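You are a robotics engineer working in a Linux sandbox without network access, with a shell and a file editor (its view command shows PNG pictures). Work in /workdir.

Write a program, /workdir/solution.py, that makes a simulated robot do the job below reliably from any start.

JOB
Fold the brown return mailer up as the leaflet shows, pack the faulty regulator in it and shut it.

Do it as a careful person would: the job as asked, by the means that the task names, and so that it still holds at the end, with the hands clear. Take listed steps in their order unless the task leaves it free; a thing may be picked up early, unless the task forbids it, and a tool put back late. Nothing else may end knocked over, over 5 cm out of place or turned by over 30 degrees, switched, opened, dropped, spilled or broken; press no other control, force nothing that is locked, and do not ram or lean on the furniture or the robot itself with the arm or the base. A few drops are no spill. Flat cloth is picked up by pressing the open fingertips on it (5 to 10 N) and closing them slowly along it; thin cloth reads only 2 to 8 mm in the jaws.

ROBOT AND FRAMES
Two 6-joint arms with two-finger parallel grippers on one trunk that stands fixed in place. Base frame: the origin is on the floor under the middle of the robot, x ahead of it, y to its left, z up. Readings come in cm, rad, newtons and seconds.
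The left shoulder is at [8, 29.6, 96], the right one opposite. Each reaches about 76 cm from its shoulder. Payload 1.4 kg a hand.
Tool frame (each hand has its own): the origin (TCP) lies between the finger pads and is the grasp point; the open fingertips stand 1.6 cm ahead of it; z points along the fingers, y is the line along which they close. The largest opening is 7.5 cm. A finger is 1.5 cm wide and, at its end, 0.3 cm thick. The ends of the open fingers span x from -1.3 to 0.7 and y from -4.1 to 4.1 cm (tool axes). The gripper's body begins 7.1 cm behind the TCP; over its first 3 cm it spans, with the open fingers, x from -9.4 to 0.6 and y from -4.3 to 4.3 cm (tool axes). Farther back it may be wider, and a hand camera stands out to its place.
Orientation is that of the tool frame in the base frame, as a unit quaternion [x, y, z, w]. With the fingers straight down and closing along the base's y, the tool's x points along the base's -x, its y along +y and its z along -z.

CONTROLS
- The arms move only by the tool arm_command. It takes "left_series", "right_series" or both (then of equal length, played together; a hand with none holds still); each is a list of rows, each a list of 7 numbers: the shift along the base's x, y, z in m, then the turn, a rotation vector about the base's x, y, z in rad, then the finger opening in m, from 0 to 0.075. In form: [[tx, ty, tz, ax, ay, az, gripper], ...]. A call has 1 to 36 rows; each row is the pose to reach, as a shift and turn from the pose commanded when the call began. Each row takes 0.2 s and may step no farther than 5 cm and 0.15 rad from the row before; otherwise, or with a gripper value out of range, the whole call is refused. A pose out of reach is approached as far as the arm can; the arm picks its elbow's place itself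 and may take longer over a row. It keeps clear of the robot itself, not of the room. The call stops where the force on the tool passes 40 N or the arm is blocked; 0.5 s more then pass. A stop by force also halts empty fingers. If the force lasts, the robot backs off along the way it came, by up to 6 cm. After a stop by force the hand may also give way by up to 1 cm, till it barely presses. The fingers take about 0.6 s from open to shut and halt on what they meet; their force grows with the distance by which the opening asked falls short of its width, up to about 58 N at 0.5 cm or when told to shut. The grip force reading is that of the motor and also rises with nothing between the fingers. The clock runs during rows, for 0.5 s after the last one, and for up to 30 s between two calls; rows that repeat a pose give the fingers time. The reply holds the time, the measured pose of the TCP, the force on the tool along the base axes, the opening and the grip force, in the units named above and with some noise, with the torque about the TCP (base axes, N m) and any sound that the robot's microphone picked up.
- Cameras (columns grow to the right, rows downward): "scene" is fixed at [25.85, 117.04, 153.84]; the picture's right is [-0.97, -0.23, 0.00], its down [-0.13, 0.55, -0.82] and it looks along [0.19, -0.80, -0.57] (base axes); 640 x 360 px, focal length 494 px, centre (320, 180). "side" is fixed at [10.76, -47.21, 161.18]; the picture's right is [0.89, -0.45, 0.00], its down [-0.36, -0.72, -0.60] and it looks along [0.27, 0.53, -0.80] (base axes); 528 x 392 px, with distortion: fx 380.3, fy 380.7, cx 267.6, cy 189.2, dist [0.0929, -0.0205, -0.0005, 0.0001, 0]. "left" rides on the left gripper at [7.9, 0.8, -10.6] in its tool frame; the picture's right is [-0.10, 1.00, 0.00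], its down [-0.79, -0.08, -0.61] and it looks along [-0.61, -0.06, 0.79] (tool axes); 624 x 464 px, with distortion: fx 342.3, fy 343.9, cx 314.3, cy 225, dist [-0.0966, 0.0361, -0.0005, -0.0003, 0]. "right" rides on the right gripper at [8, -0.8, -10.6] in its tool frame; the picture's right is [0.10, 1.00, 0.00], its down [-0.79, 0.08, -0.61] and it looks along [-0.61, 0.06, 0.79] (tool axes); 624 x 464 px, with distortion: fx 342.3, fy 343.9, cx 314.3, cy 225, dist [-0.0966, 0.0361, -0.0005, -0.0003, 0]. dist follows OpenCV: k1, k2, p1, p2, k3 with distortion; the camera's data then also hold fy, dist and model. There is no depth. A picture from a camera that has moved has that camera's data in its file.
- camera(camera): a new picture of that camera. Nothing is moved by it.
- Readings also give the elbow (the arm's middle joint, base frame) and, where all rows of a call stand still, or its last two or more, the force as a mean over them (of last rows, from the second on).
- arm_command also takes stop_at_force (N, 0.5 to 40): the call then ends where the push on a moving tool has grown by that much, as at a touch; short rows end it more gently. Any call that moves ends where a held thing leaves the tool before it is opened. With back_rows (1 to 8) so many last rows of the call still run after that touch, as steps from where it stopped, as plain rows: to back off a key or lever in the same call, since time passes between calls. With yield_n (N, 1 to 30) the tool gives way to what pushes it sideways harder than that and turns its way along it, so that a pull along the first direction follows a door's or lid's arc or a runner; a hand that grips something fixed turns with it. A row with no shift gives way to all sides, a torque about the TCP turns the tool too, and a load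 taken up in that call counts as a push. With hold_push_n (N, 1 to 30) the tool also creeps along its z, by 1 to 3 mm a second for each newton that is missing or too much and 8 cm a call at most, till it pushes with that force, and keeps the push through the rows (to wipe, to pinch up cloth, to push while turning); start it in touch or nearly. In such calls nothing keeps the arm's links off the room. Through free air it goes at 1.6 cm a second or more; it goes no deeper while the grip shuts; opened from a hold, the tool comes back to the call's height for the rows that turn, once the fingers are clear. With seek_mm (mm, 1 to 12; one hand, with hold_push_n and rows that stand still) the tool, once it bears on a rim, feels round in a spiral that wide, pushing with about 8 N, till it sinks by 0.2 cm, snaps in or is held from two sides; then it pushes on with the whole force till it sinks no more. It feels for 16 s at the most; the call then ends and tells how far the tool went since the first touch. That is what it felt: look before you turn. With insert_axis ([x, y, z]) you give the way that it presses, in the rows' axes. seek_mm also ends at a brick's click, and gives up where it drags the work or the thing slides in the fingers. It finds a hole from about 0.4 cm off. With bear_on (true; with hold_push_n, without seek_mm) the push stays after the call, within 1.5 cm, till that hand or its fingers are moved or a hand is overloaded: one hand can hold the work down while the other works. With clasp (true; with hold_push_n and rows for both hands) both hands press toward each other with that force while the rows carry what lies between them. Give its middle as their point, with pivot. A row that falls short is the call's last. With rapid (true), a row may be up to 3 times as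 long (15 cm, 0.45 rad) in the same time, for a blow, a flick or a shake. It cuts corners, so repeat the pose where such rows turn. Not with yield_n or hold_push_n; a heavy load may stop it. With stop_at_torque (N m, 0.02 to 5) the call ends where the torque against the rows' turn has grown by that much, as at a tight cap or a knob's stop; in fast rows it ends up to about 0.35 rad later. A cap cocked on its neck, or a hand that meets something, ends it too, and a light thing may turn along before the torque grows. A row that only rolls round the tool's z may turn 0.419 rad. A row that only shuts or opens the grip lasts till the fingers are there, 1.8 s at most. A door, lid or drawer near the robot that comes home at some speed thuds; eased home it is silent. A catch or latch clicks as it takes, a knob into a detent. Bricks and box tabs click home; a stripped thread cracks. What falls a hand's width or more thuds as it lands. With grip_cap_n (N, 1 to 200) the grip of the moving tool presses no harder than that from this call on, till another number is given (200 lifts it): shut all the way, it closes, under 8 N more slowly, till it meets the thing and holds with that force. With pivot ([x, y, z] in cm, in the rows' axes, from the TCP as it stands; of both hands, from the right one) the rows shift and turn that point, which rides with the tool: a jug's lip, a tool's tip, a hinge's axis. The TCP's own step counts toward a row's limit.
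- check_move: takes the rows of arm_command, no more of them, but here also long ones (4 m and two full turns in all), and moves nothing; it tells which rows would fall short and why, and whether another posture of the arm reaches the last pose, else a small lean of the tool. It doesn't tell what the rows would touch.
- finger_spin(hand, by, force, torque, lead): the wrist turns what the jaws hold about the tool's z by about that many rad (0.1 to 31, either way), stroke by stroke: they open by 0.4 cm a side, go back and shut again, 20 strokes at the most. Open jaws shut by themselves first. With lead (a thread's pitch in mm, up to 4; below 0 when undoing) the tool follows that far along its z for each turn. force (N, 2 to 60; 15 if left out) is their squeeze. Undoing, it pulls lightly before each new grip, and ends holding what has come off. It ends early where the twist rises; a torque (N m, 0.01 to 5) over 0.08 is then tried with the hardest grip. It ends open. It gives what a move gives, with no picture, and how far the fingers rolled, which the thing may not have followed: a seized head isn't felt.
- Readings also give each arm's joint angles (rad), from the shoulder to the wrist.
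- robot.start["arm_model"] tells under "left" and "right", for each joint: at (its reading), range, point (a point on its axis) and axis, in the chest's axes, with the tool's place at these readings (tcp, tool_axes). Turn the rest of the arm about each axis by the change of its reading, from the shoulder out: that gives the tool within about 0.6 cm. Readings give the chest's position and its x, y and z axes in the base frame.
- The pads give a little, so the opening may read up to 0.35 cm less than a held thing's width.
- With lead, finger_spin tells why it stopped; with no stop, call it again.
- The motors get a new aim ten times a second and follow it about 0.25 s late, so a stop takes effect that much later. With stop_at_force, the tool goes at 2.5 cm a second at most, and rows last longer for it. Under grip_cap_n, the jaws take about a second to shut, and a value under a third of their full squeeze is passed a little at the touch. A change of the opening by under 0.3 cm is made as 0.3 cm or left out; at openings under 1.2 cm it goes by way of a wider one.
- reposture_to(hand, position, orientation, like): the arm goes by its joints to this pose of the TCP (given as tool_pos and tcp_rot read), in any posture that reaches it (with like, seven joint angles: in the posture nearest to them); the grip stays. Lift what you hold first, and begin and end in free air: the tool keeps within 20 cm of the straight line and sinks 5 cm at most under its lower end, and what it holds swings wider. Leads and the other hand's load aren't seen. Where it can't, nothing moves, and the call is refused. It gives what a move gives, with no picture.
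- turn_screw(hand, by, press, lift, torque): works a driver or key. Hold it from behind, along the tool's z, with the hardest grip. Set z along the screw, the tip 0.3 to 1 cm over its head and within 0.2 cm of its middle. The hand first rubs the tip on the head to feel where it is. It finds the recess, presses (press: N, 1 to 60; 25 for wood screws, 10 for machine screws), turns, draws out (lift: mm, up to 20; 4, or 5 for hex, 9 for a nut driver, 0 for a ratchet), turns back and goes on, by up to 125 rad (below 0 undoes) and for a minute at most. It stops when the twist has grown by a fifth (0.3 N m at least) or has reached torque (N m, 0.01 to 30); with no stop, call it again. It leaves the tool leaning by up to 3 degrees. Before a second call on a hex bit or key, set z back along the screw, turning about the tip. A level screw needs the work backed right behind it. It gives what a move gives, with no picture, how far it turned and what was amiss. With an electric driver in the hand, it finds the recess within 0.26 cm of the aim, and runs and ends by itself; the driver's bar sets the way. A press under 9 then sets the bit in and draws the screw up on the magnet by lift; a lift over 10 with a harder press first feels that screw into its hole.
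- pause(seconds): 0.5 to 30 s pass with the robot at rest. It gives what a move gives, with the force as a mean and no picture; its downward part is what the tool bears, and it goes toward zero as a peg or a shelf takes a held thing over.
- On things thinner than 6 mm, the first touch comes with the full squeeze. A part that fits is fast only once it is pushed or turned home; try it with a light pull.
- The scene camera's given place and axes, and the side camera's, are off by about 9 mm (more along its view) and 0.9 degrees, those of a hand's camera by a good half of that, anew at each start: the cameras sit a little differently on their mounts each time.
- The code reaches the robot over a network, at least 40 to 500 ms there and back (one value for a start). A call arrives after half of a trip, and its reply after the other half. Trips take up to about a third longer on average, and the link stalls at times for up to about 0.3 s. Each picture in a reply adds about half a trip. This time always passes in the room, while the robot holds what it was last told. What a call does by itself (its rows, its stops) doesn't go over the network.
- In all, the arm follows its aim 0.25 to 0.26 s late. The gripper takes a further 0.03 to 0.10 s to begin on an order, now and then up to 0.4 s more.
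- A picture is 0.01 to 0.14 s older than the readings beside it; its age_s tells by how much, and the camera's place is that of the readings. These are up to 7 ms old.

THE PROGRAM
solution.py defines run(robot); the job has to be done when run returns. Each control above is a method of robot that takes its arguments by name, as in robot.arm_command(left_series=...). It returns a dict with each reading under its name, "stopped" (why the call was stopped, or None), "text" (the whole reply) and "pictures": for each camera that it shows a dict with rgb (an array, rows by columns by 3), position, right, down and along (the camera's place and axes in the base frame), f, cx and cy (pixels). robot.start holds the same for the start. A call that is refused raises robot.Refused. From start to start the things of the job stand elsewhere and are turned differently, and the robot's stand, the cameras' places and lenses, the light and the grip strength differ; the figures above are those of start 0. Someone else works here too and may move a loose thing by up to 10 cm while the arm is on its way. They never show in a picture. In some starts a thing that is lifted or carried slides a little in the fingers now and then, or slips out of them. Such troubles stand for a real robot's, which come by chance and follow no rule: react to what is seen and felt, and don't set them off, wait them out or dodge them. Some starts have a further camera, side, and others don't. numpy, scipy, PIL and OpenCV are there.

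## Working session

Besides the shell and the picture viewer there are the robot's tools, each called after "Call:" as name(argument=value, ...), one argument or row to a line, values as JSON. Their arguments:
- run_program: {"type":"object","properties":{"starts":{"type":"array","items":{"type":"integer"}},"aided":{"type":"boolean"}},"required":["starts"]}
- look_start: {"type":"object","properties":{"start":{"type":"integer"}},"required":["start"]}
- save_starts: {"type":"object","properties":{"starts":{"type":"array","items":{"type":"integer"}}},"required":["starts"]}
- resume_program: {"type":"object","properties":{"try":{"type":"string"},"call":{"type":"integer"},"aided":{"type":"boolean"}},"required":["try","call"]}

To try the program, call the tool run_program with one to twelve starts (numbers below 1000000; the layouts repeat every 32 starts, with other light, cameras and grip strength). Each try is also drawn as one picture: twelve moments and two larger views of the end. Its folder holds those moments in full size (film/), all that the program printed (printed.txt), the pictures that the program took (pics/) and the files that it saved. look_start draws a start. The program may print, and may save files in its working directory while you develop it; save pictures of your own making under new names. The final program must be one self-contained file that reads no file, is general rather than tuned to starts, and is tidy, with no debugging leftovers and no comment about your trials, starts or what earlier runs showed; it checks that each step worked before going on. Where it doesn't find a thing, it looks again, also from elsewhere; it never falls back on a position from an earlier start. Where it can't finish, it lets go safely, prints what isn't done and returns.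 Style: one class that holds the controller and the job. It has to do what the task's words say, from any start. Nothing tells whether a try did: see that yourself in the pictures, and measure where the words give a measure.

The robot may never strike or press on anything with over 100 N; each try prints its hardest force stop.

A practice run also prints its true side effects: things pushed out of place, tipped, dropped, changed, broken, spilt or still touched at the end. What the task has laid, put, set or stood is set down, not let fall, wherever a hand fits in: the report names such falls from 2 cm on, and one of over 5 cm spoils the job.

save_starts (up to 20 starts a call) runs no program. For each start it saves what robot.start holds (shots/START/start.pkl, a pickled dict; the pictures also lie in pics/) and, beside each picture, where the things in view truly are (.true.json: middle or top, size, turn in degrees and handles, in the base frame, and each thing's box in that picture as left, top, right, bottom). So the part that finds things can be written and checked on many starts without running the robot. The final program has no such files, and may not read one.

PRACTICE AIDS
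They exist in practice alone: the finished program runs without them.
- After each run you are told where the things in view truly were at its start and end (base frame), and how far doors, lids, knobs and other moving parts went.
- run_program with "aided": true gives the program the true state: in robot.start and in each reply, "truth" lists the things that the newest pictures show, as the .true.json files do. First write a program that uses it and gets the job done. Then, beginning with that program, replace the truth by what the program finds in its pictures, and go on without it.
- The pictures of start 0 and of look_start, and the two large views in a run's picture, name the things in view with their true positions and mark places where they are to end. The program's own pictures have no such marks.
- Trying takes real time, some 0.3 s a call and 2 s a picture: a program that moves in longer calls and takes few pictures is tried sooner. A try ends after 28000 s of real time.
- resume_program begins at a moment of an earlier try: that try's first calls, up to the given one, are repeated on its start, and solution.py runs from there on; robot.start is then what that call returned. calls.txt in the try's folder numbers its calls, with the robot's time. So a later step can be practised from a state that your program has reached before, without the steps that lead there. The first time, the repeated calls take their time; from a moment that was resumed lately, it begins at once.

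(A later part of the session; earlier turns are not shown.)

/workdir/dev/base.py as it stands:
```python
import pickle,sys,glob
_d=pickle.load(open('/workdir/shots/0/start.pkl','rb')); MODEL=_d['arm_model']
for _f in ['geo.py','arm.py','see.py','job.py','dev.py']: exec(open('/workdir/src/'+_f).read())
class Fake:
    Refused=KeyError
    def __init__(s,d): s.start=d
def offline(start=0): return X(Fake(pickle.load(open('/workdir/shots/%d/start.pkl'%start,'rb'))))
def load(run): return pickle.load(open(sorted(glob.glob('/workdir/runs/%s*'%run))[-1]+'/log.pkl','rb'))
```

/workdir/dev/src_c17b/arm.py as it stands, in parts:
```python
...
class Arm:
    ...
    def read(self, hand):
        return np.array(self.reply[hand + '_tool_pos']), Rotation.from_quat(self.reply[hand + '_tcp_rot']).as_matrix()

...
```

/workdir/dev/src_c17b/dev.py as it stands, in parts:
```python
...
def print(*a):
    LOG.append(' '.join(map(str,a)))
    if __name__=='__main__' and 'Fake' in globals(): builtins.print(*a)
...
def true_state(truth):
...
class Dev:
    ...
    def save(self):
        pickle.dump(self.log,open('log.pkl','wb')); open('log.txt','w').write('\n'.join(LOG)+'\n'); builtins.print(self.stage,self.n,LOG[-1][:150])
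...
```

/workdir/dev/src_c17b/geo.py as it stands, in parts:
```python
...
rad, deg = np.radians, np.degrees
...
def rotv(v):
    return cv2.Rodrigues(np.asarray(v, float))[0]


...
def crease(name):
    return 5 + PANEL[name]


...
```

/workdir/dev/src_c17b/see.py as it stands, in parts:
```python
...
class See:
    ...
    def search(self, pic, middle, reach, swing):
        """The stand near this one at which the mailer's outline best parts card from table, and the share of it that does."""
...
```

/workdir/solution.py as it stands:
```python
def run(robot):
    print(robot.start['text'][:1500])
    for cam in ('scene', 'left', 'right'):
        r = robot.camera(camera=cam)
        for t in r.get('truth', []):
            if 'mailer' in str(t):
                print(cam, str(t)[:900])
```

```bash
cd /workdir && head -30 runs/133_start166/printed.txt | cut -c1-400; ls runs/133_start166/pics runs/133_start166/film; cat runs/133_start166/calls.txt | tail -8; ls runs/132_start166/pics | tail -12
```

```text
clock: 970.6
left_tool_pos: [40.22, 4.39, 82.15]
left_tcp_rot: [0.705, 0.674, -0.055, 0.214]
left_contact_force: [-0.2, 3.1, 21.7]
left_moment: [0.16, -0.96, 0.07]
left_width: 5.13
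left_grip_force: 8.3
left_joint angles: [0.658, 0.482, 0.0, 1.911, 0.333, 1.401, -0.922]
left_elbow: [17.31, 21.31, 119.39]
right_tool_pos: [48.69, 3.06, 74.66]
right_tcp_rot: [0.007, 0.894, 0.439, -0.091]
right_contact_force: [0.1, -3.1, 19.8]
right_moment: [0.15, -0.38, 0.01]
right_width: 0.0
right_grip_force: 39.7
right_joint angles: [0.389, 1.426, 0.0, 0.738, 0.726, 0.667, 0.525]
right_elbow: [31.98, -19.31, 99.79]
left joints allow a turn about the tool's z of: [1.222, -2.967]
right joints allow a turn about the tool's z of: [1.571, -2.618]
chest position: [-0.05, -0.01, 96.01]
chest axes: [[1.0, 0.0, 0.0006], [0.0, 1.0, 0.0001], [-0.0006, -0.0001, 1.0]]
scene {'name': 'brown return mailer', 'centre': [40.3, 9.7, 74.1], 'size': [18.6, 11.3, 0.3], 'yaw': -90.0, 'tilt': 0, 'foot_top_z': [74.0, 74.3]}
scene {'name': 'brown return mailer inside', 'top': [40.7, 9.7, 74.3], 'size': [14.2, 8.6], 'yaw': -90.0}
scene {'name': 'brown return mailer right lid wing', 'centre': [40.3, 1.6, 81.6], 'handles': [[38.3, 1.7, 81.1]], 'moves': 'turns', 'axis': [0.76, 0.0, -0.65], 'pivot': [41.8, 1.5, 82.9], 'now': 92.5, 'shut_open': [90.0, 0.0]}
scene {'name': 'brown return mailer lid', 'centre': [41.6, 9.7, 83.0], 'moves': 'turns', 'axis': [0.01, -1.0, 0.0], 'pivot': [45.8, 9.8, 79.4], 'now': 48.3, 'shut_open': [90.0, 0.0]}
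scene {'name': 'brown return mailer right back ear', 'centre': [43.5, 0.7, 76.6], 'handles': [[41.5, 0.7, 76.2]], 'moves': 'turns', 'axis': [0.03, 0.0, -1.0], 'pivot': [45.9, 0.8, 76.9], 'now': 89.5, 'shut_open': [90.0, 0.0]}
scene {'name': 'brown return mailer right wall top', 'centre': [40.4, 0.7, 79.4], 'moves': 'turns', 'axis': [-1.0, -0.01, 0.0], 'pivot': [40.4, 0.4, 79.4], 'now': 92.6, 'shut_open': [90.0, 0.0]}
scene {'name': 'brown return mailer tuck flap', 'centre': [38.1, 9.7, 84.3], 'handles': [[38.5, 9.7, 82.9]], 'moves': 'turns', 'axis': [0.01, -1.0, 0.0], 'pivot': [37.5, 9.7, 86.5], 'now': 145.9, 'shut_open': [90.0, 0.0]}
scene {'name': 'brown return mailer right inner wall', 'centre': [40.4, 1.1, 76.8], 'handles': [[40.4, 1.1, 75.0]], 'moves': 'turns', 'axis': [-1.0, -0.01, 0.0], 'pivot': [40.4, 1.0, 79.4], 'now': 86.6, 'shut_open': [90.0, 0.0]}
scene {'name': 'brown return mailer back wall', 'centre': [45.9, 9.8, 76.8], 'moves': 'turns', 'axis': [0.01, -1.0, 0.0], 'pivot': [46.0, 9.8, 74.1], 'now': 91.5, 'shut_open': [90.0, 0.0]}
runs/133_start166/film:
00_0s.png
01_40s.png
02_67s.png
03_109s.png
04_155s.png
05_198s.png
06_316s.png
07_409s.png
08_575s.png
09_815s.png
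10_906s.png
11_971s.png

runs/133_start166/pics:
437_scene.json
437_scene.png
438_left.json
438_left.png
439_right.json
439_right.png
380 958.1 s arm_command
381 959.2 s pause
382 959.3 s camera
383 967.0 s arm_command
384 970.6 s arm_command
385 970.6 s camera
386 970.7 s camera
387 970.8 s camera
433_left.json
433_left.png
447_left.json
447_left.png
451_right.json
451_right.png
454_right.json
454_right.png
458_left.json
458_left.png
469_left.json
469_left.png
```

```bash
cd /workdir && python3 - <<'EOF'
from PIL import Image
fs=['runs/132_start166/pics/433_left.png','runs/133_start166/pics/437_scene.png','runs/133_start166/pics/438_left.png','runs/133_start166/pics/439_right.png']
W=Image.new('RGB',(1280,930))
for i,f in enumerate(fs):
    im=Image.open(f).convert('RGB'); W.paste(im,((i%2)*640,(i//2)*465))
W.save('dev/m.png')
EOF
ls runs/132_start166/pics | tail -30 | tr '\n' ' '
```

```text
391_left.json 391_left.png 396_right.json 396_right.png 401_left.json 401_left.png 404_left.json 404_left.png 410_left.json 410_left.png 414_left.json 414_left.png 420_left.json 420_left.png 424_right.json 424_right.png 428_right.json 428_right.png 433_left.json 433_left.png 447_left.json 447_left.png 451_right.json 451_right.png 454_right.json 454_right.png 458_left.json 458_left.png 469_left.json 469_left.png 
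```

View /workdir/dev/m.png

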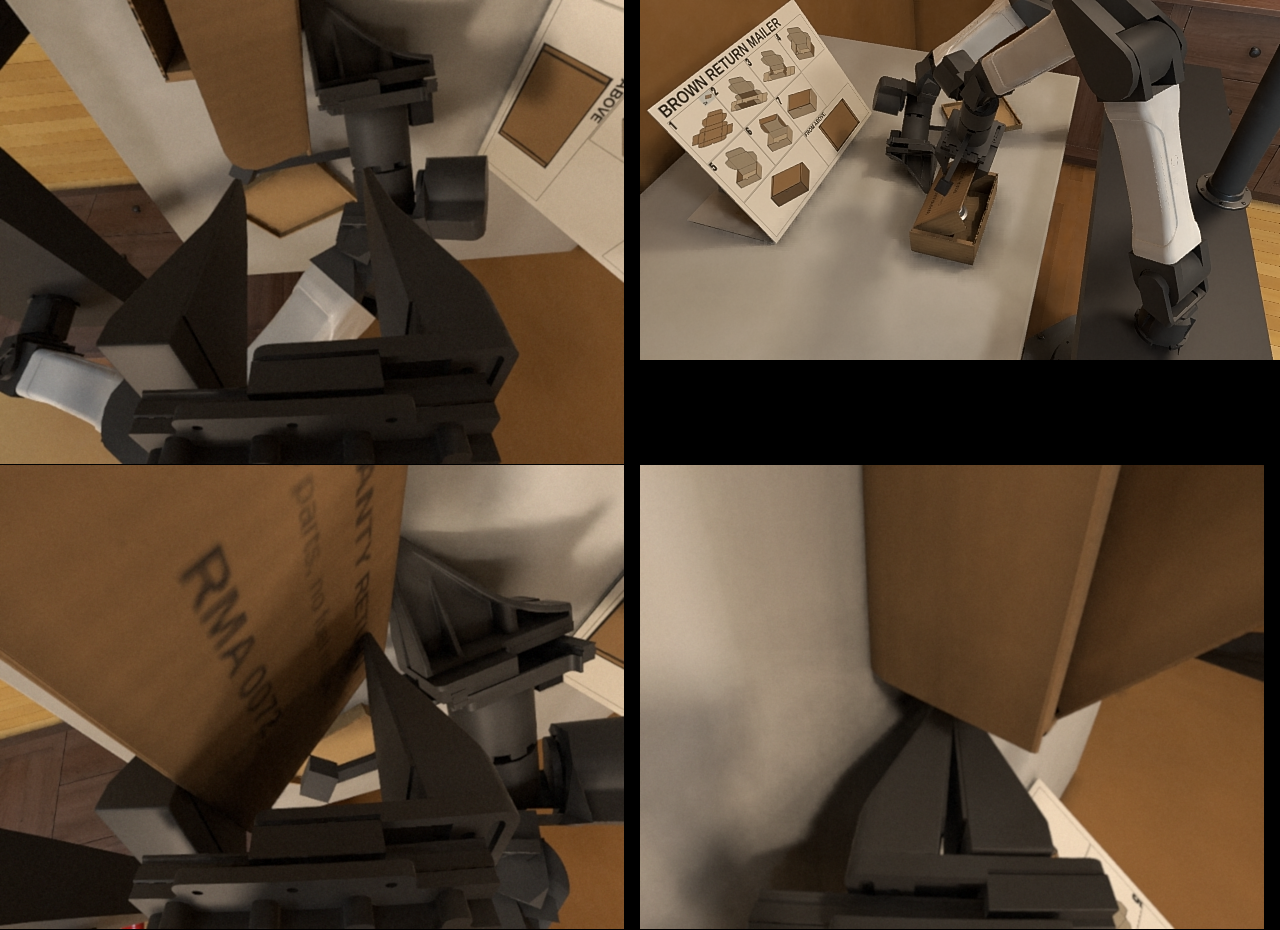

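```bash
cd /workdir && cat > dev/probe.py <<'EOF'
def run(robot):
    print('\n'.join(l for l in robot.start['text'].splitlines() if not any(k in l for k in ('chest', 'allow', 'elbow'))))
    for cam in ('scene', 'left', 'right'):
        r = robot.camera(camera=cam)
        if cam == 'scene':
            for t in r.get('truth', []):
                if t['name'] in ('brown return mailer', 'brown return mailer lid', 'brown return mailer tuck flap'):
                    print(t['name'][13:], t['centre'], t.get('yaw'), t.get('now'))
EOF
cp dev/probe.py solution.py
```

```text
(no output)
```

Call:
resume_program(
  try="132_start166",
  call=383,
  aided=true,
)

```text
start 166: the program ran to its end; ended at 967 s after 3 calls; force stops 0; side effects: rp mailer lid is still touched; rp mailer flap is still touched; picture: runs/134_start166/film.png
truly, at the start (base frame, cm): brown return mailer middle [41.0, 11.3, 74.1], turned -53.0 degrees; faulty regulator middle [44.3, -23.3, 76.0], turned 34.0 degrees; brown return mailer inside top [41.4, 11.6, 74.3], turned -53.0 degrees; regulator tray middle [43.9, -23.5, 74.7], turned 34.0 degrees; brown return mailer right front ear middle [41.5, -2.8, 74.1], turned to -0.0 degrees (shut 90.0, open 0.0); brown return mailer left front ear middle [27.6, 15.4, 74.1], turned to -0.0 degrees (shut 90.0, open 0.0); brown return mailer left outer wall middle [33.7, 20.8, 74.1], turned to -0.0 degrees (shut 90.0, open 0.0); brown return mailer left wall top middle [31.9, 23.2, 74.1], turned to 0.0 degrees (shut 90.0, open 0.0); brown return mailer left inner wall middle [30.1, 25.5, 74.1], turned to 0.0 degrees (shut 90.0, open 0.0); brown return mailer front wall middle [34.5, 6.3, 74.1], turned to 0.0 degrees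 (shut 90.0, open 0.0); brown return mailer right inner wall middle [51.9, -2.9, 74.1], turned to 0.0 degrees (shut 90.0, open 0.0); brown return mailer right wall top middle [50.2, -0.6, 74.1], turned to 0.0 degrees (shut 90.0, open 0.0); brown return mailer left back ear middle [40.6, 25.4, 74.1], turned to 0.0 degrees (shut 90.0, open 0.0); brown return mailer right outer wall middle [48.3, 1.8, 74.1], turned to -0.0 degrees (shut 90.0, open 0.0); brown return mailer back wall middle [47.6, 16.4, 74.1], turned to -0.0 degrees (shut 90.0, open 0.0); brown return mailer left lid wing middle [48.0, 29.4, 74.1], turned to 0.0 degrees (shut 90.0, open 0.0)
truly, at the end (base frame, cm): brown return mailer middle [40.3, 9.7, 74.1], turned -90.0 degrees; faulty regulator middle [40.9, 10.0, 75.9], turned 91.0 degrees; brown return mailer inside top [40.7, 9.7, 74.3], turned -90.0 degrees; brown return mailer tuck flap middle [39.5, 9.7, 86.1], turned to 144.0 degrees (shut 90.0, open 0.0); brown return mailer right lid wing middle [41.1, 1.6, 82.9], turned to 92.6 degrees (shut 90.0, open 0.0); brown return mailer lid middle [42.7, 9.8, 83.9], turned to 33.8 degrees (shut 90.0, open 0.0); brown return mailer right back ear middle [43.5, 0.7, 76.6], turned to 89.5 degrees (shut 90.0, open 0.0); brown return mailer back wall middle [45.9, 9.8, 76.8], turned to 91.4 degrees (shut 90.0, open 0.0); brown return mailer right wall top middle [40.4, 0.7, 79.4], turned to 92.6 degrees (shut 90.0, open 0.0); brown return mailer right inner wall middle [40.4, 1.1, 76.8], turned to 86.6 degrees (shut 90.0, open 0.0); brown return mailer right outer wall middle [40.4, 0.4, 76.8], turned to 89.5 degrees (shut 90.0, open 0.0); brown return mailer right front ear middle [37.2, 0.7, 76.7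], turned to 89.5 degrees (shut 90.0, open 0.0); brown return mailer front wall middle [34.6, 9.7, 76.8], turned to 89.5 degrees (shut 90.0, open 0.0); brown return mailer left lid wing middle [41.0, 17.9, 82.9], turned to 92.9 degrees (shut 90.0, open 0.0); brown return mailer left wall top middle [40.3, 18.8, 79.4], turned to 92.3 degrees (shut 90.0, open 0.0); brown return mailer left inner wall middle [40.3, 18.4, 76.8], turned to 86.9 degrees (shut 90.0, open 0.0)
truly, parts that move: brown return mailer right front ear turns from 90 (shut) to 0 (open) degrees: -0 at the start, -0 to 158.2 on the way, 89.5 at the end; brown return mailer left front ear turns from 90 (shut) to 0 (open) degrees: -0 at the start, -0 to 158 on the way, 89.5 at the end; brown return mailer left outer wall turns from 90 (shut) to 0 (open) degrees: -0 at the start, -0 to 90.5 on the way, 89.5 at the end; brown return mailer left wall top turns from 90 (shut) to 0 (open) degrees: 0 at the start, 0 to 99 on the way, 92.3 at the end; brown return mailer left inner wall turns from 90 (shut) to 0 (open) degrees: 0 at the start, 0 to 102.6 on the way, 86.9 at the end; brown return mailer front wall turns from 90 (shut) to 0 (open) degrees: 0 at the start, 0 to 95.5 on the way, 89.5 at the end; brown return mailer right inner wall turns from 90 (shut) to 0 (open) degrees: 0 at the start, 0 to 105.6 on the way, 86.6 at the end; brown return mailer right wall top turns from 90 (shut) to 0 (open) degrees: 0 at the start, 0 to 98.3 on the way, 92.6 at the end
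clock: 967.0
left_tool_pos: [39.54, 4.58, 86.36]
left_tcp_rot: [0.678, 0.62, 0.115, 0.377]
left_contact_force: [-0.4, 0.5, 1.5]
left_moment: [0.04, 0.08, 0.02]
left_width: 3.08
left_grip_force: 2.2
left_joint angles: [0.808, 0.25, 0.0, 2.311, -0.211, 1.768, -0.934]
right_tool_pos: [48.81, 3.21, 75.28]
right_tcp_rot: [0.008, 0.887, 0.452, -0.097]
right_contact_force: [2.8, 0.4, 0.1]
right_moment: [0.08, 0.03, 0.04]
right_width: 0.0
right_grip_force: 39.9
right_joint angles: [0.384, 1.435, 0.0, 0.716, 0.738, 0.634, 0.532]
stopped in row 32 (left hand): the held thing left the tool; the commanded pose is now the measured one
mailer [40.3, 9.7, 74.1] -90.0 None
mailer tuck flap [39.5, 9.7, 86.1] None 144.1
mailer lid [42.7, 9.8, 83.9] None 33.8
```

Call:
resume_program(
  try="132_start166",
  call=382,
  aided=true,
)

```text
start 166: the program ran to its end; ended at 960 s after 3 calls; force stops 0; side effects: none; picture: runs/135_start166/film.png
truly, at the start (base frame, cm): brown return mailer middle [41.0, 11.3, 74.1], turned -53.0 degrees; faulty regulator middle [44.3, -23.3, 76.0], turned 34.0 degrees; brown return mailer inside top [41.4, 11.6, 74.3], turned -53.0 degrees; regulator tray middle [43.9, -23.5, 74.7], turned 34.0 degrees; brown return mailer right front ear middle [41.5, -2.8, 74.1], turned to -0.0 degrees (shut 90.0, open 0.0); brown return mailer left front ear middle [27.6, 15.4, 74.1], turned to -0.0 degrees (shut 90.0, open 0.0); brown return mailer left outer wall middle [33.7, 20.8, 74.1], turned to -0.0 degrees (shut 90.0, open 0.0); brown return mailer left wall top middle [31.9, 23.2, 74.1], turned to 0.0 degrees (shut 90.0, open 0.0); brown return mailer left inner wall middle [30.1, 25.5, 74.1], turned to 0.0 degrees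 (shut 90.0, open 0.0); brown return mailer front wall middle [34.5, 6.3, 74.1], turned to 0.0 degrees (shut 90.0, open 0.0); brown return mailer right inner wall middle [51.9, -2.9, 74.1], turned to 0.0 degrees (shut 90.0, open 0.0); brown return mailer right wall top middle [50.2, -0.6, 74.1], turned to 0.0 degrees (shut 90.0, open 0.0); brown return mailer left back ear middle [40.6, 25.4, 74.1], turned to 0.0 degrees (shut 90.0, open 0.0); brown return mailer right outer wall middle [48.3, 1.8, 74.1], turned to -0.0 degrees (shut 90.0, open 0.0); brown return mailer back wall middle [47.6, 16.4, 74.1], turned to -0.0 degrees (shut 90.0, open 0.0); brown return mailer left lid wing middle [48.0, 29.4, 74.1], turned to 0.0 degrees (shut 90.0, open 0.0)
truly, at the end (base frame, cm): brown return mailer middle [41.6, 10.1, 74.1], turned -89.0 degrees; faulty regulator middle [41.8, 10.3, 75.9], turned 91.0 degrees; brown return mailer inside top [42.0, 10.2, 74.3], turned -89.0 degrees; brown return mailer right back ear middle [44.9, 1.2, 76.7], turned to 89.5 degrees (shut 90.0, open 0.0); brown return mailer right inner wall middle [41.7, 1.5, 76.8], turned to 86.6 degrees (shut 90.0, open 0.0); brown return mailer right outer wall middle [41.7, 0.8, 76.8], turned to 89.5 degrees (shut 90.0, open 0.0); brown return mailer back wall middle [47.2, 10.2, 76.8], turned to 90.0 degrees (shut 90.0, open 0.0); brown return mailer tuck flap middle [45.4, 10.2, 91.3], turned to 67.5 degrees (shut 90.0, open 0.0); brown return mailer right wall top middle [41.7, 1.1, 79.4], turned to 92.6 degrees (shut 90.0, open 0.0); brown return mailer right front ear middle [38.5, 1.1, 76.7], turned to 89.5 degrees (shut 90.0, open 0.0); brown return mailer right lid wing middle [45.5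, 2.1, 85.1], turned to 92.6 degrees (shut 90.0, open 0.0); brown return mailer lid middle [47.4, 10.2, 84.9], turned to -1.5 degrees (shut 90.0, open 0.0); brown return mailer front wall middle [35.9, 10.1, 76.8], turned to 89.1 degrees (shut 90.0, open 0.0); brown return mailer left back ear middle [44.6, 19.2, 76.7], turned to 89.5 degrees (shut 90.0, open 0.0); brown return mailer left inner wall middle [41.4, 18.8, 76.8], turned to 86.9 degrees (shut 90.0, open 0.0); brown return mailer left lid wing middle [45.3, 18.3, 85.1], turned to 92.9 degrees (shut 90.0, open 0.0)
truly, parts that move: brown return mailer right front ear turns from 90 (shut) to 0 (open) degrees: -0 at the start, -0 to 158.2 on the way, 89.5 at the end; brown return mailer left front ear turns from 90 (shut) to 0 (open) degrees: -0 at the start, -0 to 158 on the way, 89.5 at the end; brown return mailer left outer wall turns from 90 (shut) to 0 (open) degrees: -0 at the start, -0 to 90.5 on the way, 89.5 at the end; brown return mailer left wall top turns from 90 (shut) to 0 (open) degrees: 0 at the start, 0 to 99 on the way, 92.3 at the end; brown return mailer left inner wall turns from 90 (shut) to 0 (open) degrees: 0 at the start, 0 to 102.6 on the way, 86.9 at the end; brown return mailer front wall turns from 90 (shut) to 0 (open) degrees: 0 at the start, 0 to 95.5 on the way, 89.1 at the end; brown return mailer right inner wall turns from 90 (shut) to 0 (open) degrees: 0 at the start, 0 to 105.6 on the way, 86.6 at the end; brown return mailer right wall top turns from 90 (shut) to 0 (open) degrees: 0 at the start, 0 to 98.3 on the way, 92.6 at the end
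taken
mailer [41.6, 10.1, 74.1] -89.0 None
mailer tuck flap [45.4, 10.2, 91.3] None 67.5
mailer lid [47.4, 10.2, 84.9] None -1.5
```

```bash
cd /workdir && cp dev/final_132.py solution.py
cat dev/tp.py; sed -n 1,200p src/dev.py | cut -c1-190
```

```text
import sys,glob,pickle,os
exec(open('/workdir/dev/base.py').read())
rows=[]
for d in sorted(glob.glob('/workdir/runs/*')):
    n=int(os.path.basename(d)[:3])
    if n<int(sys.argv[1]) or not os.path.exists(d+'/log.txt') or 'tipped' not in open(d+'/log.txt').read(): continue
    L=pickle.load(open(d+'/log.pkl','rb'))
    for i,e in enumerate(L):
        if e['kind']=='pic' and 'tilt_peek' in e['stack']:
            b=[f for f in L[:i] if f['kind']=='pic'][-1]
            p0,_=true_state(b['truth']); p1,_=true_state(e['truth'])
            if p0 is None or p1 is None: continue
            hand=b['cam']; holder='left' if hand=='right' else 'right'; sg=1 if hand=='right' else -1
            dh=np.array(e['r'][holder+'_tool_pos'])-b['r'][holder+'_tool_pos']
            st=pickle.loads(e['state']); sb=pickle.loads(b['state'])
            lag=st['aim'][hand][0]-e['r'][hand+'_tool_pos']; lag0=sb['aim'][holder][0]-b['r'][holder+'_tool_pos']; lag1=st['aim'][holder][0]-e['r'][holder+'_tool_pos']
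            rows.append((os.path.basename(d),hand[0],sg*(p1[1]-p0[1]),p1[4],sg*dh[1],dh[2],sg*lag[1],sg*lag0[1],sg*lag1[1]))
    del L
for h in 'rl':
    A=np.array([r[2:] for r in rows if r[1]==h]); builtins.print(h,len(A),'away,tilt,holder dy,dz,worker lag,holder lag before,after\n mean',A.mean(0).round(2),'\n sd',A.std(0).round(2),'\n max',A.max(0).round(2),'corr',np.corrcoef(A[:,0],A[:,2])[0,1].round(2))
for r in sorted(rows,key=lambda r:-r[2]-r[6])[:10]: builtins.print(r[:2],np.round(r[2:],2))
import pickle,builtins
LOG=[]
def print(*a):
    LOG.append(' '.join(map(str,a)))
    if __name__=='__main__' and 'Fake' in globals(): builtins.print(*a)
np.set_printoptions(precision=2, suppress=True, linewidth=170)
TRUE={'front wall':'front','back wall':'back','lid':'lid','tuck flap':'tuck'}
for _w,_s in (('left','L'),('right','R')):
    TRUE.update({_w+' outer wall':'outer'+_s,_w+' wall top':'top'+_s,_w+' inner wall':'inner'+_s,_w+' lid wing':'wing'+_s,_w+' front ear':'frontear'+_s,_w+' back ear':'backear'+_s})
def true_state(truth):
    ang={TRUE[t['name'][20:]]:t['now'] for t in truth or [] if 'now' in t and t['name'][20:] in TRUE}
    m=[t for t in truth or [] if t['name']=='brown return mailer']; pose=None
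    if m:
        pose=np.r_[m[0]['centre'],m[0]['yaw'],m[0]['tilt']]
        if m[0]['tilt']==0:
            ys=[]
            for t in truth:
                k=TRUE.get(t['name'][20:])
                if k in('outerL','outerR','front','back') or (k in('topL','topR','innerL','innerR','lid','tuck')):
                    a=AXIS[PANEL[k]]; ys.append(wrap(deg(np.arctan2(t['axis'][1],t['axis'][0])-np.arctan2(a[1],a[0]))-pose[3]))
            if ys: pose[3]+=np.clip(np.median(ys),-.5,.5)
    return pose,ang
class Dev:
    n=0; stage=0; last={}; truth=None; seen=(0,0,0,0); found=None; surprise=0; PEEK=True
    def start_dev(self):
        self.log=[]
        if 'RESUME' in globals():
            self.__dict__.update(pickle.loads(RESUME)); self.stage_count=0; self.truth=[]; self.stage=globals().get('STAGE',self.stage)
    def state(self): return pickle.dumps({k:v for k,v in self.__dict__.items() if k not in('log','robot','reply','arm','truth','troubles')})
    def note(self,control,args):
        self.n+=1; r=self.reply; kw={}
        if control=='camera':
            self.truth=r.get('truth'); kw=dict(cam=args['camera'],tag='',pic=r['pictures'][args['camera']],truth=self.truth)
        else:
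            extra=[l for l in r['text'].split('\n') if not l.startswith(('left_','right_','clock','chest')) and 'joints allow' not in l and 'stops so far' not in l]
            if extra: print('  #%d'%self.n,[l[:110] for l in extra])
        import sys; f=sys._getframe(); st=[]
        while f: st.append(f.f_code.co_name); f=f.f_back
        self.log.append(dict(kind='pic' if kw else 'move',n=self.n,state=self.state(),stack=st[2:8],r={k:v for k,v in r.items() if k not in('pictures','arm_model')},**kw))
    def restate(self):
        if self.log: self.log[-1]['state']=self.state()
    def save(self):
        pickle.dump(self.log,open('log.pkl','wb')); open('log.txt','w').write('\n'.join(LOG)+'\n'); builtins.print(self.stage,self.n,LOG[-1][:150])
    def changes(self,ang):
        ch={k:ang[k] for k in PANEL if k in ang and abs(ang[k]-self.last.get(k,0))>2.5}; self.last=dict(self.last,**ch)
        return ' '.join('%s %.0f'%kv for kv in ch.items())
    def peek(self,cam):
        if not self.PEEK or self.truth is None: return
        self.call('camera',camera=cam); pose,ang=true_state(self.truth); self.log[-1]['tag']='peek'
        print('#%d peek'%self.n,cam[0],'' if pose is None or not pose[4] else 'tilt %d'%pose[4],self.changes(ang),'F',rotv([0,0,-self.x[5]])@self.force(cam),'w',self.reply[cam+'_width']); se
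    def tilt_peek(self):
        if self.truth is None: return
        self.call('camera',camera='scene'); pose,ang=true_state(self.truth); self.log[-1]['tag']='peek'
        print('   tipped',None if pose is None else pose[4],{TRUE[t['name'][20:]]:t['centre'][2] for t in self.truth if 'now' in t and 'inner' in t['name']}); self.restate()
    def trouble(self):
        import traceback,sys
        print('   at #%d'%self.n,'>'.join(f.name for f in traceback.extract_tb(sys.exc_info()[2])[1:]))
    def compare(self,cam,guesses):
        pose,ang=true_state(self.truth); s=''
        if pose is not None:
            s='err(%.1f %.1f %.1f)%s '%(self.x[0]-pose[0],self.x[1]-pose[1],wrap(deg(self.x[5])-pose[3]),' t%d'%pose[4] if pose[4] else '')
        s+=self.changes(ang)+' | '+' '.join('%s%s=%.0f'%(k,'' if abs(self.angle(k)-ang.get(k,self.angle(k)))<6 else '!(%.0f)'%ang[k],self.angle(k)) for k in list(PANEL)[1:] if k in guesses o
        print('#%d'%self.n,cam[0],'(%.1f %.1f %.0f)'%(*self.x[:2],deg(self.x[5])),s,'%d/%d %d%%%d s%.0f'%(*(self.seen+(0,0))[:4],self.surprise),'' if self.found is None else 'f%.2f'%self.fou
    def compare_regulator(self):
        t=[t for t in self.truth or [] if 'faulty' in t['name'] and 'centre' in t]
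        print('#%d reg'%self.n,self.regulator*(1,1,57.3),np.array(self.label),t and (t[0]['centre'],t[0]['yaw'],t[0]['tilt'])); self.restate()
    def inB(self,p): return rotv([0,0,-self.x[5]])@(p-np.r_[self.x[:2],TABLE])
    def achieve(self,task,work,done=None,**creases):
        self.stage_count=getattr(self,'stage_count',0)+1
        if self.stage_count<self.stage: return
        if self.stage_count>globals().get('LAST',99): raise SystemExit
        self.stage=self.stage_count
        Job.achieve(self,task,work,done,**creases)
class X(Dev,Job,Arm,See):
    def __init__(self,robot):
        self.start_arms(robot); self.start_estimate(); self.start_dev()
```

```bash
cd /workdir && cat > dev/ls.py <<'EOF'
# how far the box slides while the lid is shut (aided DEV runs)
import sys,glob,pickle,os
exec(open('/workdir/dev/base.py').read())
for d in sorted(glob.glob('/workdir/runs/*')):
    n=int(os.path.basename(d)[:3])
    if n<int(sys.argv[1]) or not os.path.exists(d+'/log.txt') or 'shutting the lid' not in open(d+'/log.txt').read(): continue
    L=pickle.load(open(d+'/log.pkl','rb'))
    idx=[i for i,e in enumerate(L) if 'shut_lid' in e['stack']]
    pics=[L[i] for i in range(idx[0],len(L)) if L[i]['kind']=='pic' and L[i]['truth']]
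    ap=[e for e in pics if 'approach' in e['stack'] and 'back_stop' not in e['stack']]
    if not ap: continue
    p0,a0=true_state(ap[0]['truth']); after=[e for e in pics if e['n']>ap[0]['n'] and 'take_stock' in e['stack']]
    if not after or p0 is None: continue
    p1,a1=true_state(after[0]['truth'])
    mv=[e for e in L if ap[0]['n']<e['n']<after[0]['n'] and e['kind']=='move']
    st=[(e['n']-ap[0]['n'],re.search(r'row (\d+)',e['r']['stopped'])[1]) for e in mv if e['r'].get('stopped')]
    x=pickle.loads(ap[0]['state'])['x']
    dd=rotv([0,0,-rad(p0[3])])@np.r_[p1[:2]-p0[:2],0]
    er=rotv([0,0,-rad(p0[3])])@np.r_[x[:2]-p0[:2],0]
    builtins.print(os.path.basename(d),'lid %.0f(%.0f) tuck %.0f(%.0f)'%(a0.get('lid',-99),deg(x[crease('lid')]),a0.get('tuck',-99),deg(x[crease('tuck')])),'err y %.1f'%er[1],'slid %.1f %.1f %.0f'%(*dd[:2],p1[3]-p0[3]),'lid %.0f'%a1.get('lid',-99),st)
    del L
EOF
python3 dev/ls.py 99 2>&1 | tail -70
```

```text
100_start78 lid -0(-1) tuck 70(70) err y 0.8 slid -0.1 -0.8 -2 lid 91 []
101_start79 lid 0(-2) tuck 68(70) err y -0.2 slid 0.1 -0.8 -2 lid 91 [(1, '20')]
101_start80 lid -2(-4) tuck 70(71) err y 0.7 slid -0.1 -0.9 -3 lid 91 []
101_start81 lid -0(-1) tuck 72(74) err y 0.7 slid 0.0 -0.8 -3 lid 91 []
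101_start82 lid 0(-1) tuck 66(66) err y 0.7 slid 0.1 -0.4 -2 lid 91 []
101_start83 lid -1(-1) tuck 70(69) err y 0.2 slid 0.0 -0.7 -3 lid 91 [(1, '30')]
101_start84 lid -0(-1) tuck 67(68) err y 0.3 slid -0.1 -0.8 -2 lid 91 []
102_start85 lid -0(-2) tuck 69(70) err y -0.3 slid 0.1 -0.7 -2 lid 91 []
102_start86 lid -0(-1) tuck 72(73) err y 1.2 slid 0.1 -1.0 -3 lid 91 [(1, '28')]
102_start87 lid -0(-2) tuck 69(70) err y -0.3 slid 0.1 -0.8 -3 lid 91 []
102_start88 lid -2(-4) tuck 71(70) err y 0.3 slid 0.1 -0.7 -3 lid 91 []
102_start90 lid -2(-3) tuck 63(64) err y 1.1 slid -0.0 -0.7 -2 lid 91 []
103_start89 lid -1(-2) tuck 70(71) err y -1.2 slid 0.0 -0.6 -2 lid 91 []
103_start91 lid -0(-2) tuck 71(72) err y 0.2 slid 0.0 -0.6 -1 lid 91 []
103_start92 lid -0(-2) tuck 70(71) err y 0.3 slid 0.1 -0.7 -2 lid 91 []
103_start93 lid -1(-3) tuck 68(69) err y 0.9 slid -0.0 -0.6 -2 lid 91 []
103_start94 lid -1(-2) tuck 73(73) err y 0.2 slid 0.1 -0.7 -2 lid 91 []
103_start95 lid 0(-1) tuck 67(67) err y -0.1 slid 0.1 -0.3 -1 lid 91 []
104_start100 lid -2(-4) tuck 75(76) err y 0.6 slid 0.1 -0.7 -2 lid 91 []
104_start101 lid 0(-2) tuck 67(67) err y 0.4 slid 0.0 -0.7 -2 lid 91 []
104_start96 lid 0(-1) tuck 64(66) err y -0.9 slid 0.1 -0.8 -2 lid 91 []
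104_start97 lid -1(-2) tuck 68(67) err y 0.1 slid 0.1 -0.7 -2 lid 91 []
104_start98 lid -0(-1) tuck 71(72) err y 0.9 slid -0.0 -0.9 -3 lid 91 []
104_start99 lid -1(-2) tuck 68(68) err y -0.2 slid 0.1 -0.8 -2 lid 91 []
106_start102 lid 0(-1) tuck 68(69) err y 0.0 slid 0.2 -0.8 -3 lid 91 [(1, '29')]
106_start103 lid -0(-2) tuck 71(72) err y 0.4 slid -0.0 -0.5 -2 lid 91 []
106_start104 lid 1(-1) tuck 66(68) err y 0.6 slid 0.1 -0.7 -2 lid 91 []
106_start105 lid 0(-1) tuck 71(72) err y -0.3 slid 0.1 -0.8 -3 lid 91 []
106_start106 lid -0(-1) tuck 70(71) err y 0.6 slid 0.0 -0.8 -2 lid 91 []
106_start107 lid -0(-1) tuck 72(73) err y 0.5 slid 0.1 -1.0 -3 lid 91 []
108_start108 lid 1(-1) tuck 70(72) err y -0.8 slid 0.0 -0.8 -3 lid 91 []
108_start109 lid -0(-1) tuck 72(72) err y 0.0 slid 0.0 -0.6 -2 lid 91 []
108_start110 lid 0(-2) tuck 73(74) err y 0.9 slid -0.0 -0.6 -2 lid 91 []
108_start111 lid 0(-2) tuck 68(69) err y -0.0 slid 0.0 -0.7 -2 lid 91 [(1, '29')]
108_start112 lid -1(-3) tuck 67(68) err y 0.7 slid 0.0 -0.8 -3 lid 91 []
108_start134 lid -0(-2) tuck 69(70) err y -0.0 slid 0.2 -0.8 -3 lid 91 []
109_start119 lid 0(-1) tuck 73(74) err y -0.4 slid 0.0 -0.5 -2 lid 91 []
109_start122 lid 0(-1) tuck 66(67) err y 1.0 slid 0.1 -0.7 -2 lid 91 []
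109_start126 lid 0(-1) tuck 69(70) err y 0.1 slid 0.1 -0.6 -2 lid 91 []
109_start130 lid -0(-1) tuck 70(70) err y 0.8 slid -0.0 -0.8 -2 lid 91 []
109_start140 lid 0(-1) tuck 69(70) err y -0.7 slid 0.2 -0.6 -2 lid 91 []
109_start143 lid -1(-3) tuck 69(70) err y -0.1 slid 0.1 -0.6 -1 lid 91 []
113_start113 lid 0(-0) tuck 71(71) err y 0.7 slid -0.1 -0.7 -2 lid 91 []
113_start114 lid -0(-2) tuck 70(71) err y 0.6 slid 0.1 -0.9 -3 lid 91 [(1, '32')]
113_start115 lid -0(-1) tuck 68(69) err y 0.2 slid 0.1 -0.9 -3 lid 91 []
113_start116 lid -0(-1) tuck 69(70) err y 0.2 slid -0.1 -0.7 -2 lid 91 [(1, '31')]
113_start117 lid -2(-4) tuck 69(69) err y -0.4 slid 0.1 -0.6 -2 lid 91 []
113_start118 lid -0(-2) tuck 69(70) err y 1.2 slid 0.0 -0.5 -2 lid 91 []
114_start120 lid 0(-0) tuck 69(69) err y 0.4 slid 0.0 -0.6 -2 lid 91 []
114_start121 lid 1(-1) tuck 71(71) err y -1.2 slid 0.1 -0.7 -2 lid 91 []
114_start123 lid -0(-1) tuck 69(70) err y 0.4 slid 0.2 -0.7 -1 lid 91 []
114_start124 lid 2(0) tuck 72(73) err y 0.1 slid 0.0 -0.7 -2 lid 91 []
114_start127 lid 1(-0) tuck 71(71) err y -0.3 slid -0.1 -0.6 -2 lid 91 []
118_start128 lid 1(-0) tuck 66(67) err y -0.8 slid 0.2 -0.6 -2 lid 91 []
118_start129 lid 0(-1) tuck 69(70) err y 0.1 slid -0.0 -0.8 -3 lid 91 []
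118_start131 lid -0(-1) tuck 67(68) err y 0.0 slid 0.1 -0.8 -3 lid 91 []
118_start132 lid -2(-3) tuck 73(74) err y 0.6 slid -0.0 -0.5 -2 lid 91 []
118_start133 lid -0(-1) tuck 70(70) err y 0.5 slid -0.0 -0.7 -2 lid 91 []
118_start135 lid -0(-2) tuck 72(73) err y 0.5 slid -0.0 -0.6 -2 lid 91 []
119_start136 lid -2(-4) tuck 70(71) err y 0.6 slid 0.2 -0.6 -2 lid 91 []
119_start137 lid 0(-2) tuck 73(74) err y -0.3 slid 0.1 -0.9 -1 lid 91 []
119_start138 lid 0(-1) tuck 71(72) err y 0.8 slid -0.1 -1.1 -2 lid 91 [(1, '17')]
119_start139 lid 0(-1) tuck 73(74) err y 0.4 slid 0.2 -0.9 -3 lid 91 [(1, '29')]
119_start141 lid 0(-1) tuck 70(70) err y -0.1 slid -0.0 -0.7 -2 lid 91 []
119_start142 lid -0(-1) tuck 71(71) err y 0.9 slid 0.0 -0.7 -2 lid 91 []
```

```bash
cd /workdir && for d in runs/1[01]*; do [ -f $d/log.txt ] && awk '/shutting the lid/{f=1} f' $d/log.txt | grep -E "plan|peek" | cut -c1-110 | tr '\n' '|' | sed "s#^#$(basename $d) #" ; [ -f $d/log.txt ] && echo; done 2>/dev/null | grep -v '^$' | tail -25; echo ---; for d in runs/0[6-9]*; do [ -f $d/log.txt ] && awk '/shutting the lid/{f=1} f' $d/log.txt | grep -E "peek" | head -2| cut -c1-70 | tr '\n' '|' | sed "s#^#$(basename $d) #" ; [ -f $d/log.txt ] && echo; done 2>/dev/null | grep -v '^$' | tail -14; cat dev/pl.py; cat dev/b.py | head -40
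```

```text
104_start98    plan right back tilt 8 margin 0.12 gap -0.2 2 6|   plan right back tilt 8 margin 0.15 gap -0.2 2 6|
106_start104    plan right back tilt 8 margin 0.12 gap -0.3 2 6|   plan right back tilt 12 margin 0.15 gap -0.3 2 6|
106_start107    plan right back tilt 12 margin 0.14 gap -0.1 2 6|   plan right back tilt 12 margin 0.16 gap -0.1 2 6|
108_start108    plan right back tilt 8 margin 0.15 gap -0.1 2 6|   plan right back tilt 8 margin 0.14 gap -0.1 2 6|
108_start111    plan right back tilt 8 margin 0.24 gap -0.3 2 6|   plan right back tilt 4 margin 0.13 gap -0.3 2 6|
109_start119    plan right back tilt 8 margin 0.19 gap -0.2 2 6|   plan right back tilt 8 margin 0.21 gap -0.3 2 6|
109_start130    plan right back tilt 8 margin 0.15 gap -0.2 2 6|   plan right back tilt 8 margin 0.13 gap -0.2 2 6|
109_start140    plan right back tilt 8 margin 0.13 gap -0.2 2 6|   plan right back tilt 8 margin 0.14 gap -0.2 2 6|
109_start143    plan right back tilt 4 margin 0.12 gap -0.4 2 6|   plan right back tilt 8 margin 0.11 gap -0.2 3 6|
113_start113    plan right back tilt 8 margin 0.12 gap -0.2 2 6|   plan right back tilt 8 margin 0.13 gap -0.3 2 6|
113_start114    plan right back tilt 12 margin 0.13 gap -0.1 2 6|   plan right back tilt 8 margin 0.14 gap -0.1 2 6|
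113_start116    plan right back tilt 8 margin 0.17 gap -0.3 2 6|   plan right back tilt 8 margin 0.16 gap -0.3 2 6|
114_start121    plan right back tilt 8 margin 0.14 gap -0.0 2 6|   plan right back tilt 8 margin 0.12 gap -0.1 2 6|
114_start123    plan right back tilt 8 margin 0.12 gap -0.2 2 6|
114_start124    plan right back tilt 8 margin 0.14 gap -0.2 2 6|
114_start127    plan right back tilt 8 margin 0.13 gap -0.3 2 6|
118_start128 #407 peek l  lid 60 tuck 135 F [-0.97 -0.83  5.4 ] w 3.12|#409 peek l  lid 69 tuck 124 F [-0.5   1.34  2.8 ] w 3.84|#412 peek l  lid 91 tuck 88 F [-0.89 -1.13 14.  ] w 5.02|
118_start129    plan right back tilt 8 margin 0.13 gap -0.3 2 6|   plan right back tilt 8 margin 0.12 gap -0.1 2 6|#458 peek l  back 91 lid 59 tuck 132 F [-1.95 -2.28  6.4 ] w 3.21|#460 peek l  lid 68 tuck 123 F [0.48 1.17 4.1 ] w 3.69|#463 peek l  lid 91 tuck 88 F [-1.46 -0.91 14.2 ] w 4.98|
118_start131    plan right back tilt 12 margin 0.22 gap -0.2 2 6|   plan right back tilt 12 margin 0.21 gap -0.2 2 6|#419 peek l  lid 59 tuck 135 F [-1.17 -1.91  8.1 ] w 3.22|#421 peek l  back 92 lid 70 tuck 126 F [-0.03 -0.3   4.5 ] w 3.67|#424 peek l  lid 91 tuck 88 F [-0.13 -0.39 15.1 ] w 4.99|
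118_start132    plan right back tilt 12 margin 0.14 gap -0.1 2 6|   plan right back tilt 12 margin 0.14 gap -0.1 2 6|#399 peek l  lid 57 tuck 136 F [-2.05 -1.    5.4 ] w 3.15|#401 peek l  lid 68 tuck 126 F [-0.23 -0.69  5.9 ] w 3.82|#404 peek l  lid 91 tuck 88 F [-1.2  -1.94 14.2 ] w 5.08|
118_start133 #404 peek l  lid 59 tuck 133 F [-0.29  0.12  5.  ] w 3.18|#406 peek l  lid 69 tuck 121 F [-2.06 -0.64  4.6 ] w 3.87|#409 peek l  lid 91 tuck 88 F [ 0.85  1.84 13.5 ] w 4.96|
118_start135 #402 peek l  back 91 lid 59 tuck 134 F [-0.69 -1.26  5.3 ] w 3.12|#404 peek l  lid 68 tuck 125 F [2.24 1.95 1.7 ] w 3.67|#407 peek l  lid 91 tuck 88 F [-0.98 -2.54 13.8 ] w 4.97|
119_start137    plan right back tilt 8 margin 0.14 gap -0.0 2 6|   plan right back tilt 8 margin 0.13 gap -0.1 2 6|
119_start138    plan right back tilt 8 margin 0.12 gap -0.0 2 6|   plan right back tilt 8 margin 0.12 gap -0.2 2 6|
119_start142    plan right back tilt 12 margin 0.12 gap -0.2 2 6|   plan right back tilt 12 margin 0.14 gap -0.2 2 6|
---
084_start19 #331 peek l  lid 63 tuck 126 F [-0.28 -1.98  6.1 ] w 3.13|#333 peek l  lid 72 tuck 114 F [0.53 0.35 3.4 ] w 3.85|
084_start22 #344 peek l  lid 63 tuck 128 F [-1.58 -2.39  5.  ] w 3.11|#346 peek l  lid 70 tuck 119 F [ 1.41 -1.21  4.7 ] w 3.67|
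084_start24 #304 peek l  lid 59 tuck 132 F [-1.1  -1.21  5.6 ] w 3.08|#306 peek l  lid 69 tuck 119 F [0.01 1.3  4.9 ] w 3.87|
084_start25 #330 peek l  lid 60 tuck 136 F [-1.28 -2.68  6.8 ] w 3.08|#332 peek l  lid 68 tuck 124 F [ 0.29 -0.13  4.1 ] w 3.85|
084_start26 #366 peek l  lid 61 tuck 131 F [-0.36 -1.77  6.9 ] w 3.11|#368 peek l  lid 69 tuck 118 F [0.27 0.78 4.6 ] w 3.88|
086_start27 #467 peek l  back 91 lid 60 tuck 130 F [-1.66 -1.77  5.3 ] w 3.18|#469 peek l  lid 70 tuck 118 F [-0.42 -0.17  5.  ] w 3.85|
086_start28 #414 peek l  lid 60 tuck 131 F [-0.32 -1.58  6.7 ] w 3.11|#416 peek l  lid 70 tuck 117 F [ 0.35 -0.73  5.5 ] w 3.89|
086_start29 #417 peek l  lid 62 tuck 133 F [-0.45 -0.88  4.6 ] w 3.14|#419 peek l  lid 70 tuck 121 F [-1.72 -0.41  5.6 ] w 3.86|
086_start30 #426 peek l  lid 58 tuck 134 F [ 0.39 -1.14  5.9 ] w 3.26|#428 peek l  lid 68 tuck 126 F [-0.15  1.62  3.8 ] w 3.66|
086_start7 #395 peek l  lid 61 tuck 132 F [-2.62 -2.26  5.5 ] w 3.07|#397 peek l  lid 68 tuck 122 F [-0.13 -0.29  4.4 ] w 3.69|
094_start34 #447 peek l  lid 63 tuck 128 F [-1.25 -1.38  6.6 ] w 3.13|#449 peek l  lid 71 tuck 117 F [0.95 0.4  3.7 ] w 3.67|
094_start46 #422 peek l  lid 58 tuck 132 F [0.21 0.18 5.9 ] w 3.12|#424 peek l  lid 68 tuck 122 F [0.62 1.46 4.2 ] w 3.69|
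094_start52 #427 peek l  lid 62 tuck 129 F [ 1.15 -1.35  5.8 ] w 3.12|#429 peek l  lid 70 tuck 118 F [0.68 0.62 3.8 ] w 3.67|
094_start55 #502 peek l  lid 57 tuck 136 F [-1.82 -1.58  6.4 ] w 3.16|#504 peek l  lid 67 tuck 127 F [0.5  0.74 5.4 ] w 3.69|
"""pl.py RUN CALL expr: show the plan's joints for the job's step, from the logged state"""
exec(open('/workdir/dev/base.py').read())
e=[e for e in load(sys.argv[1]) if e['n']==int(sys.argv[2])][0]
c=offline(0); c.__dict__.update(pickle.loads(e['state'])); c.reply={**c.reply,**e['r']}
class Stop(Exception): pass
def approach(hand,make,moving=None,pinch=False,**o):
    P=c.placed(make())
    place, turn, opening, point, push, _ = (np.array(column) for column in zip(*P))
    for t in (PINCH_TILTS[::5] if pinch else TILTS[:1]):
        R=turn@rotv(t); q,m=c.inverse(hand,place-(R@point[...,None])[...,0],R); i=m.argmin()
        builtins.print(deg(t).round(),'margin %.2f'%m[i],i,len(P),deg(q[i]).round())
    try:
        W=c.plan(hand,P,moving,pinch); builtins.print('planned',c.planned)
        if len(sys.argv)>4:
            for pose,(p,R,g) in zip(P,W):
                q,m=c.inverse(hand,p,R); builtins.print(c.inB(pose.place).round(1),deg(q).round(),round(float(m),2),deg(logr(pose.turn.T@R)).round())
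    except Hitch as h: builtins.print(h)
    raise Stop
c.approach=approach; c.hold_front=lambda *h:None; c.square_back_wall=lambda s:None
builtins.print('stand',c.x[STAND]*(1,1,57.3),'goal',c.second_stand()*(1,1,57.3),'edge',c.edge,[deg(c.x[OFFSET[h]]).round(1) for h in HANDS])
try: eval('c.'+sys.argv[3])
except Stop: pass
"""b.py exp.py [RUN CALL]: build solution.py from src + experiment, optionally with the state of an earlier try"""
import sys,pickle,glob
d=pickle.load(open('/workdir/shots/0/start.pkl','rb'))
src='MODEL=%r\n'%d['arm_model']
if len(sys.argv)>2:
    r=sorted(glob.glob('/workdir/runs/%s*'%sys.argv[2]))[-1]
    e=[e for e in pickle.load(open(r+'/log.pkl','rb')) if e['n']==int(sys.argv[3])][0]
    src+='RESUME=%r\n'%e['state']; print(r,e['kind'],e['r']['clock'])
if len(sys.argv)>4: src+='STAGE=%s\n'%sys.argv[4]
if len(sys.argv)>5: src+='LAST=%s\n'%sys.argv[5]
src+=''.join(open('/workdir/src/'+f).read()+'\n' for f in ['geo.py','arm.py','see.py','job.py','dev.py'])+open('/workdir/dev/'+sys.argv[1]).read()
compile(src,'s','exec'); open('/workdir/solution.py','w').write(src)
```

```bash
cd /workdir && cat dev/quiet.py dev/full.py dev/one.py | cut -c1-200 && python3 dev/b.py quiet.py
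```

```text
Dev.PEEK=False
def run(robot):
    c=X(robot)
    try: c.do_job()
    except SystemExit: pass
    finally: c.save()
def run(robot):
    c=X(robot)
    try: c.do_job()
    except SystemExit: pass
    finally: c.save()
ATTEMPTS=1
def run(robot):
    c=X(robot)
    try: c.do_job()
    except SystemExit: pass
    finally: c.save()
```

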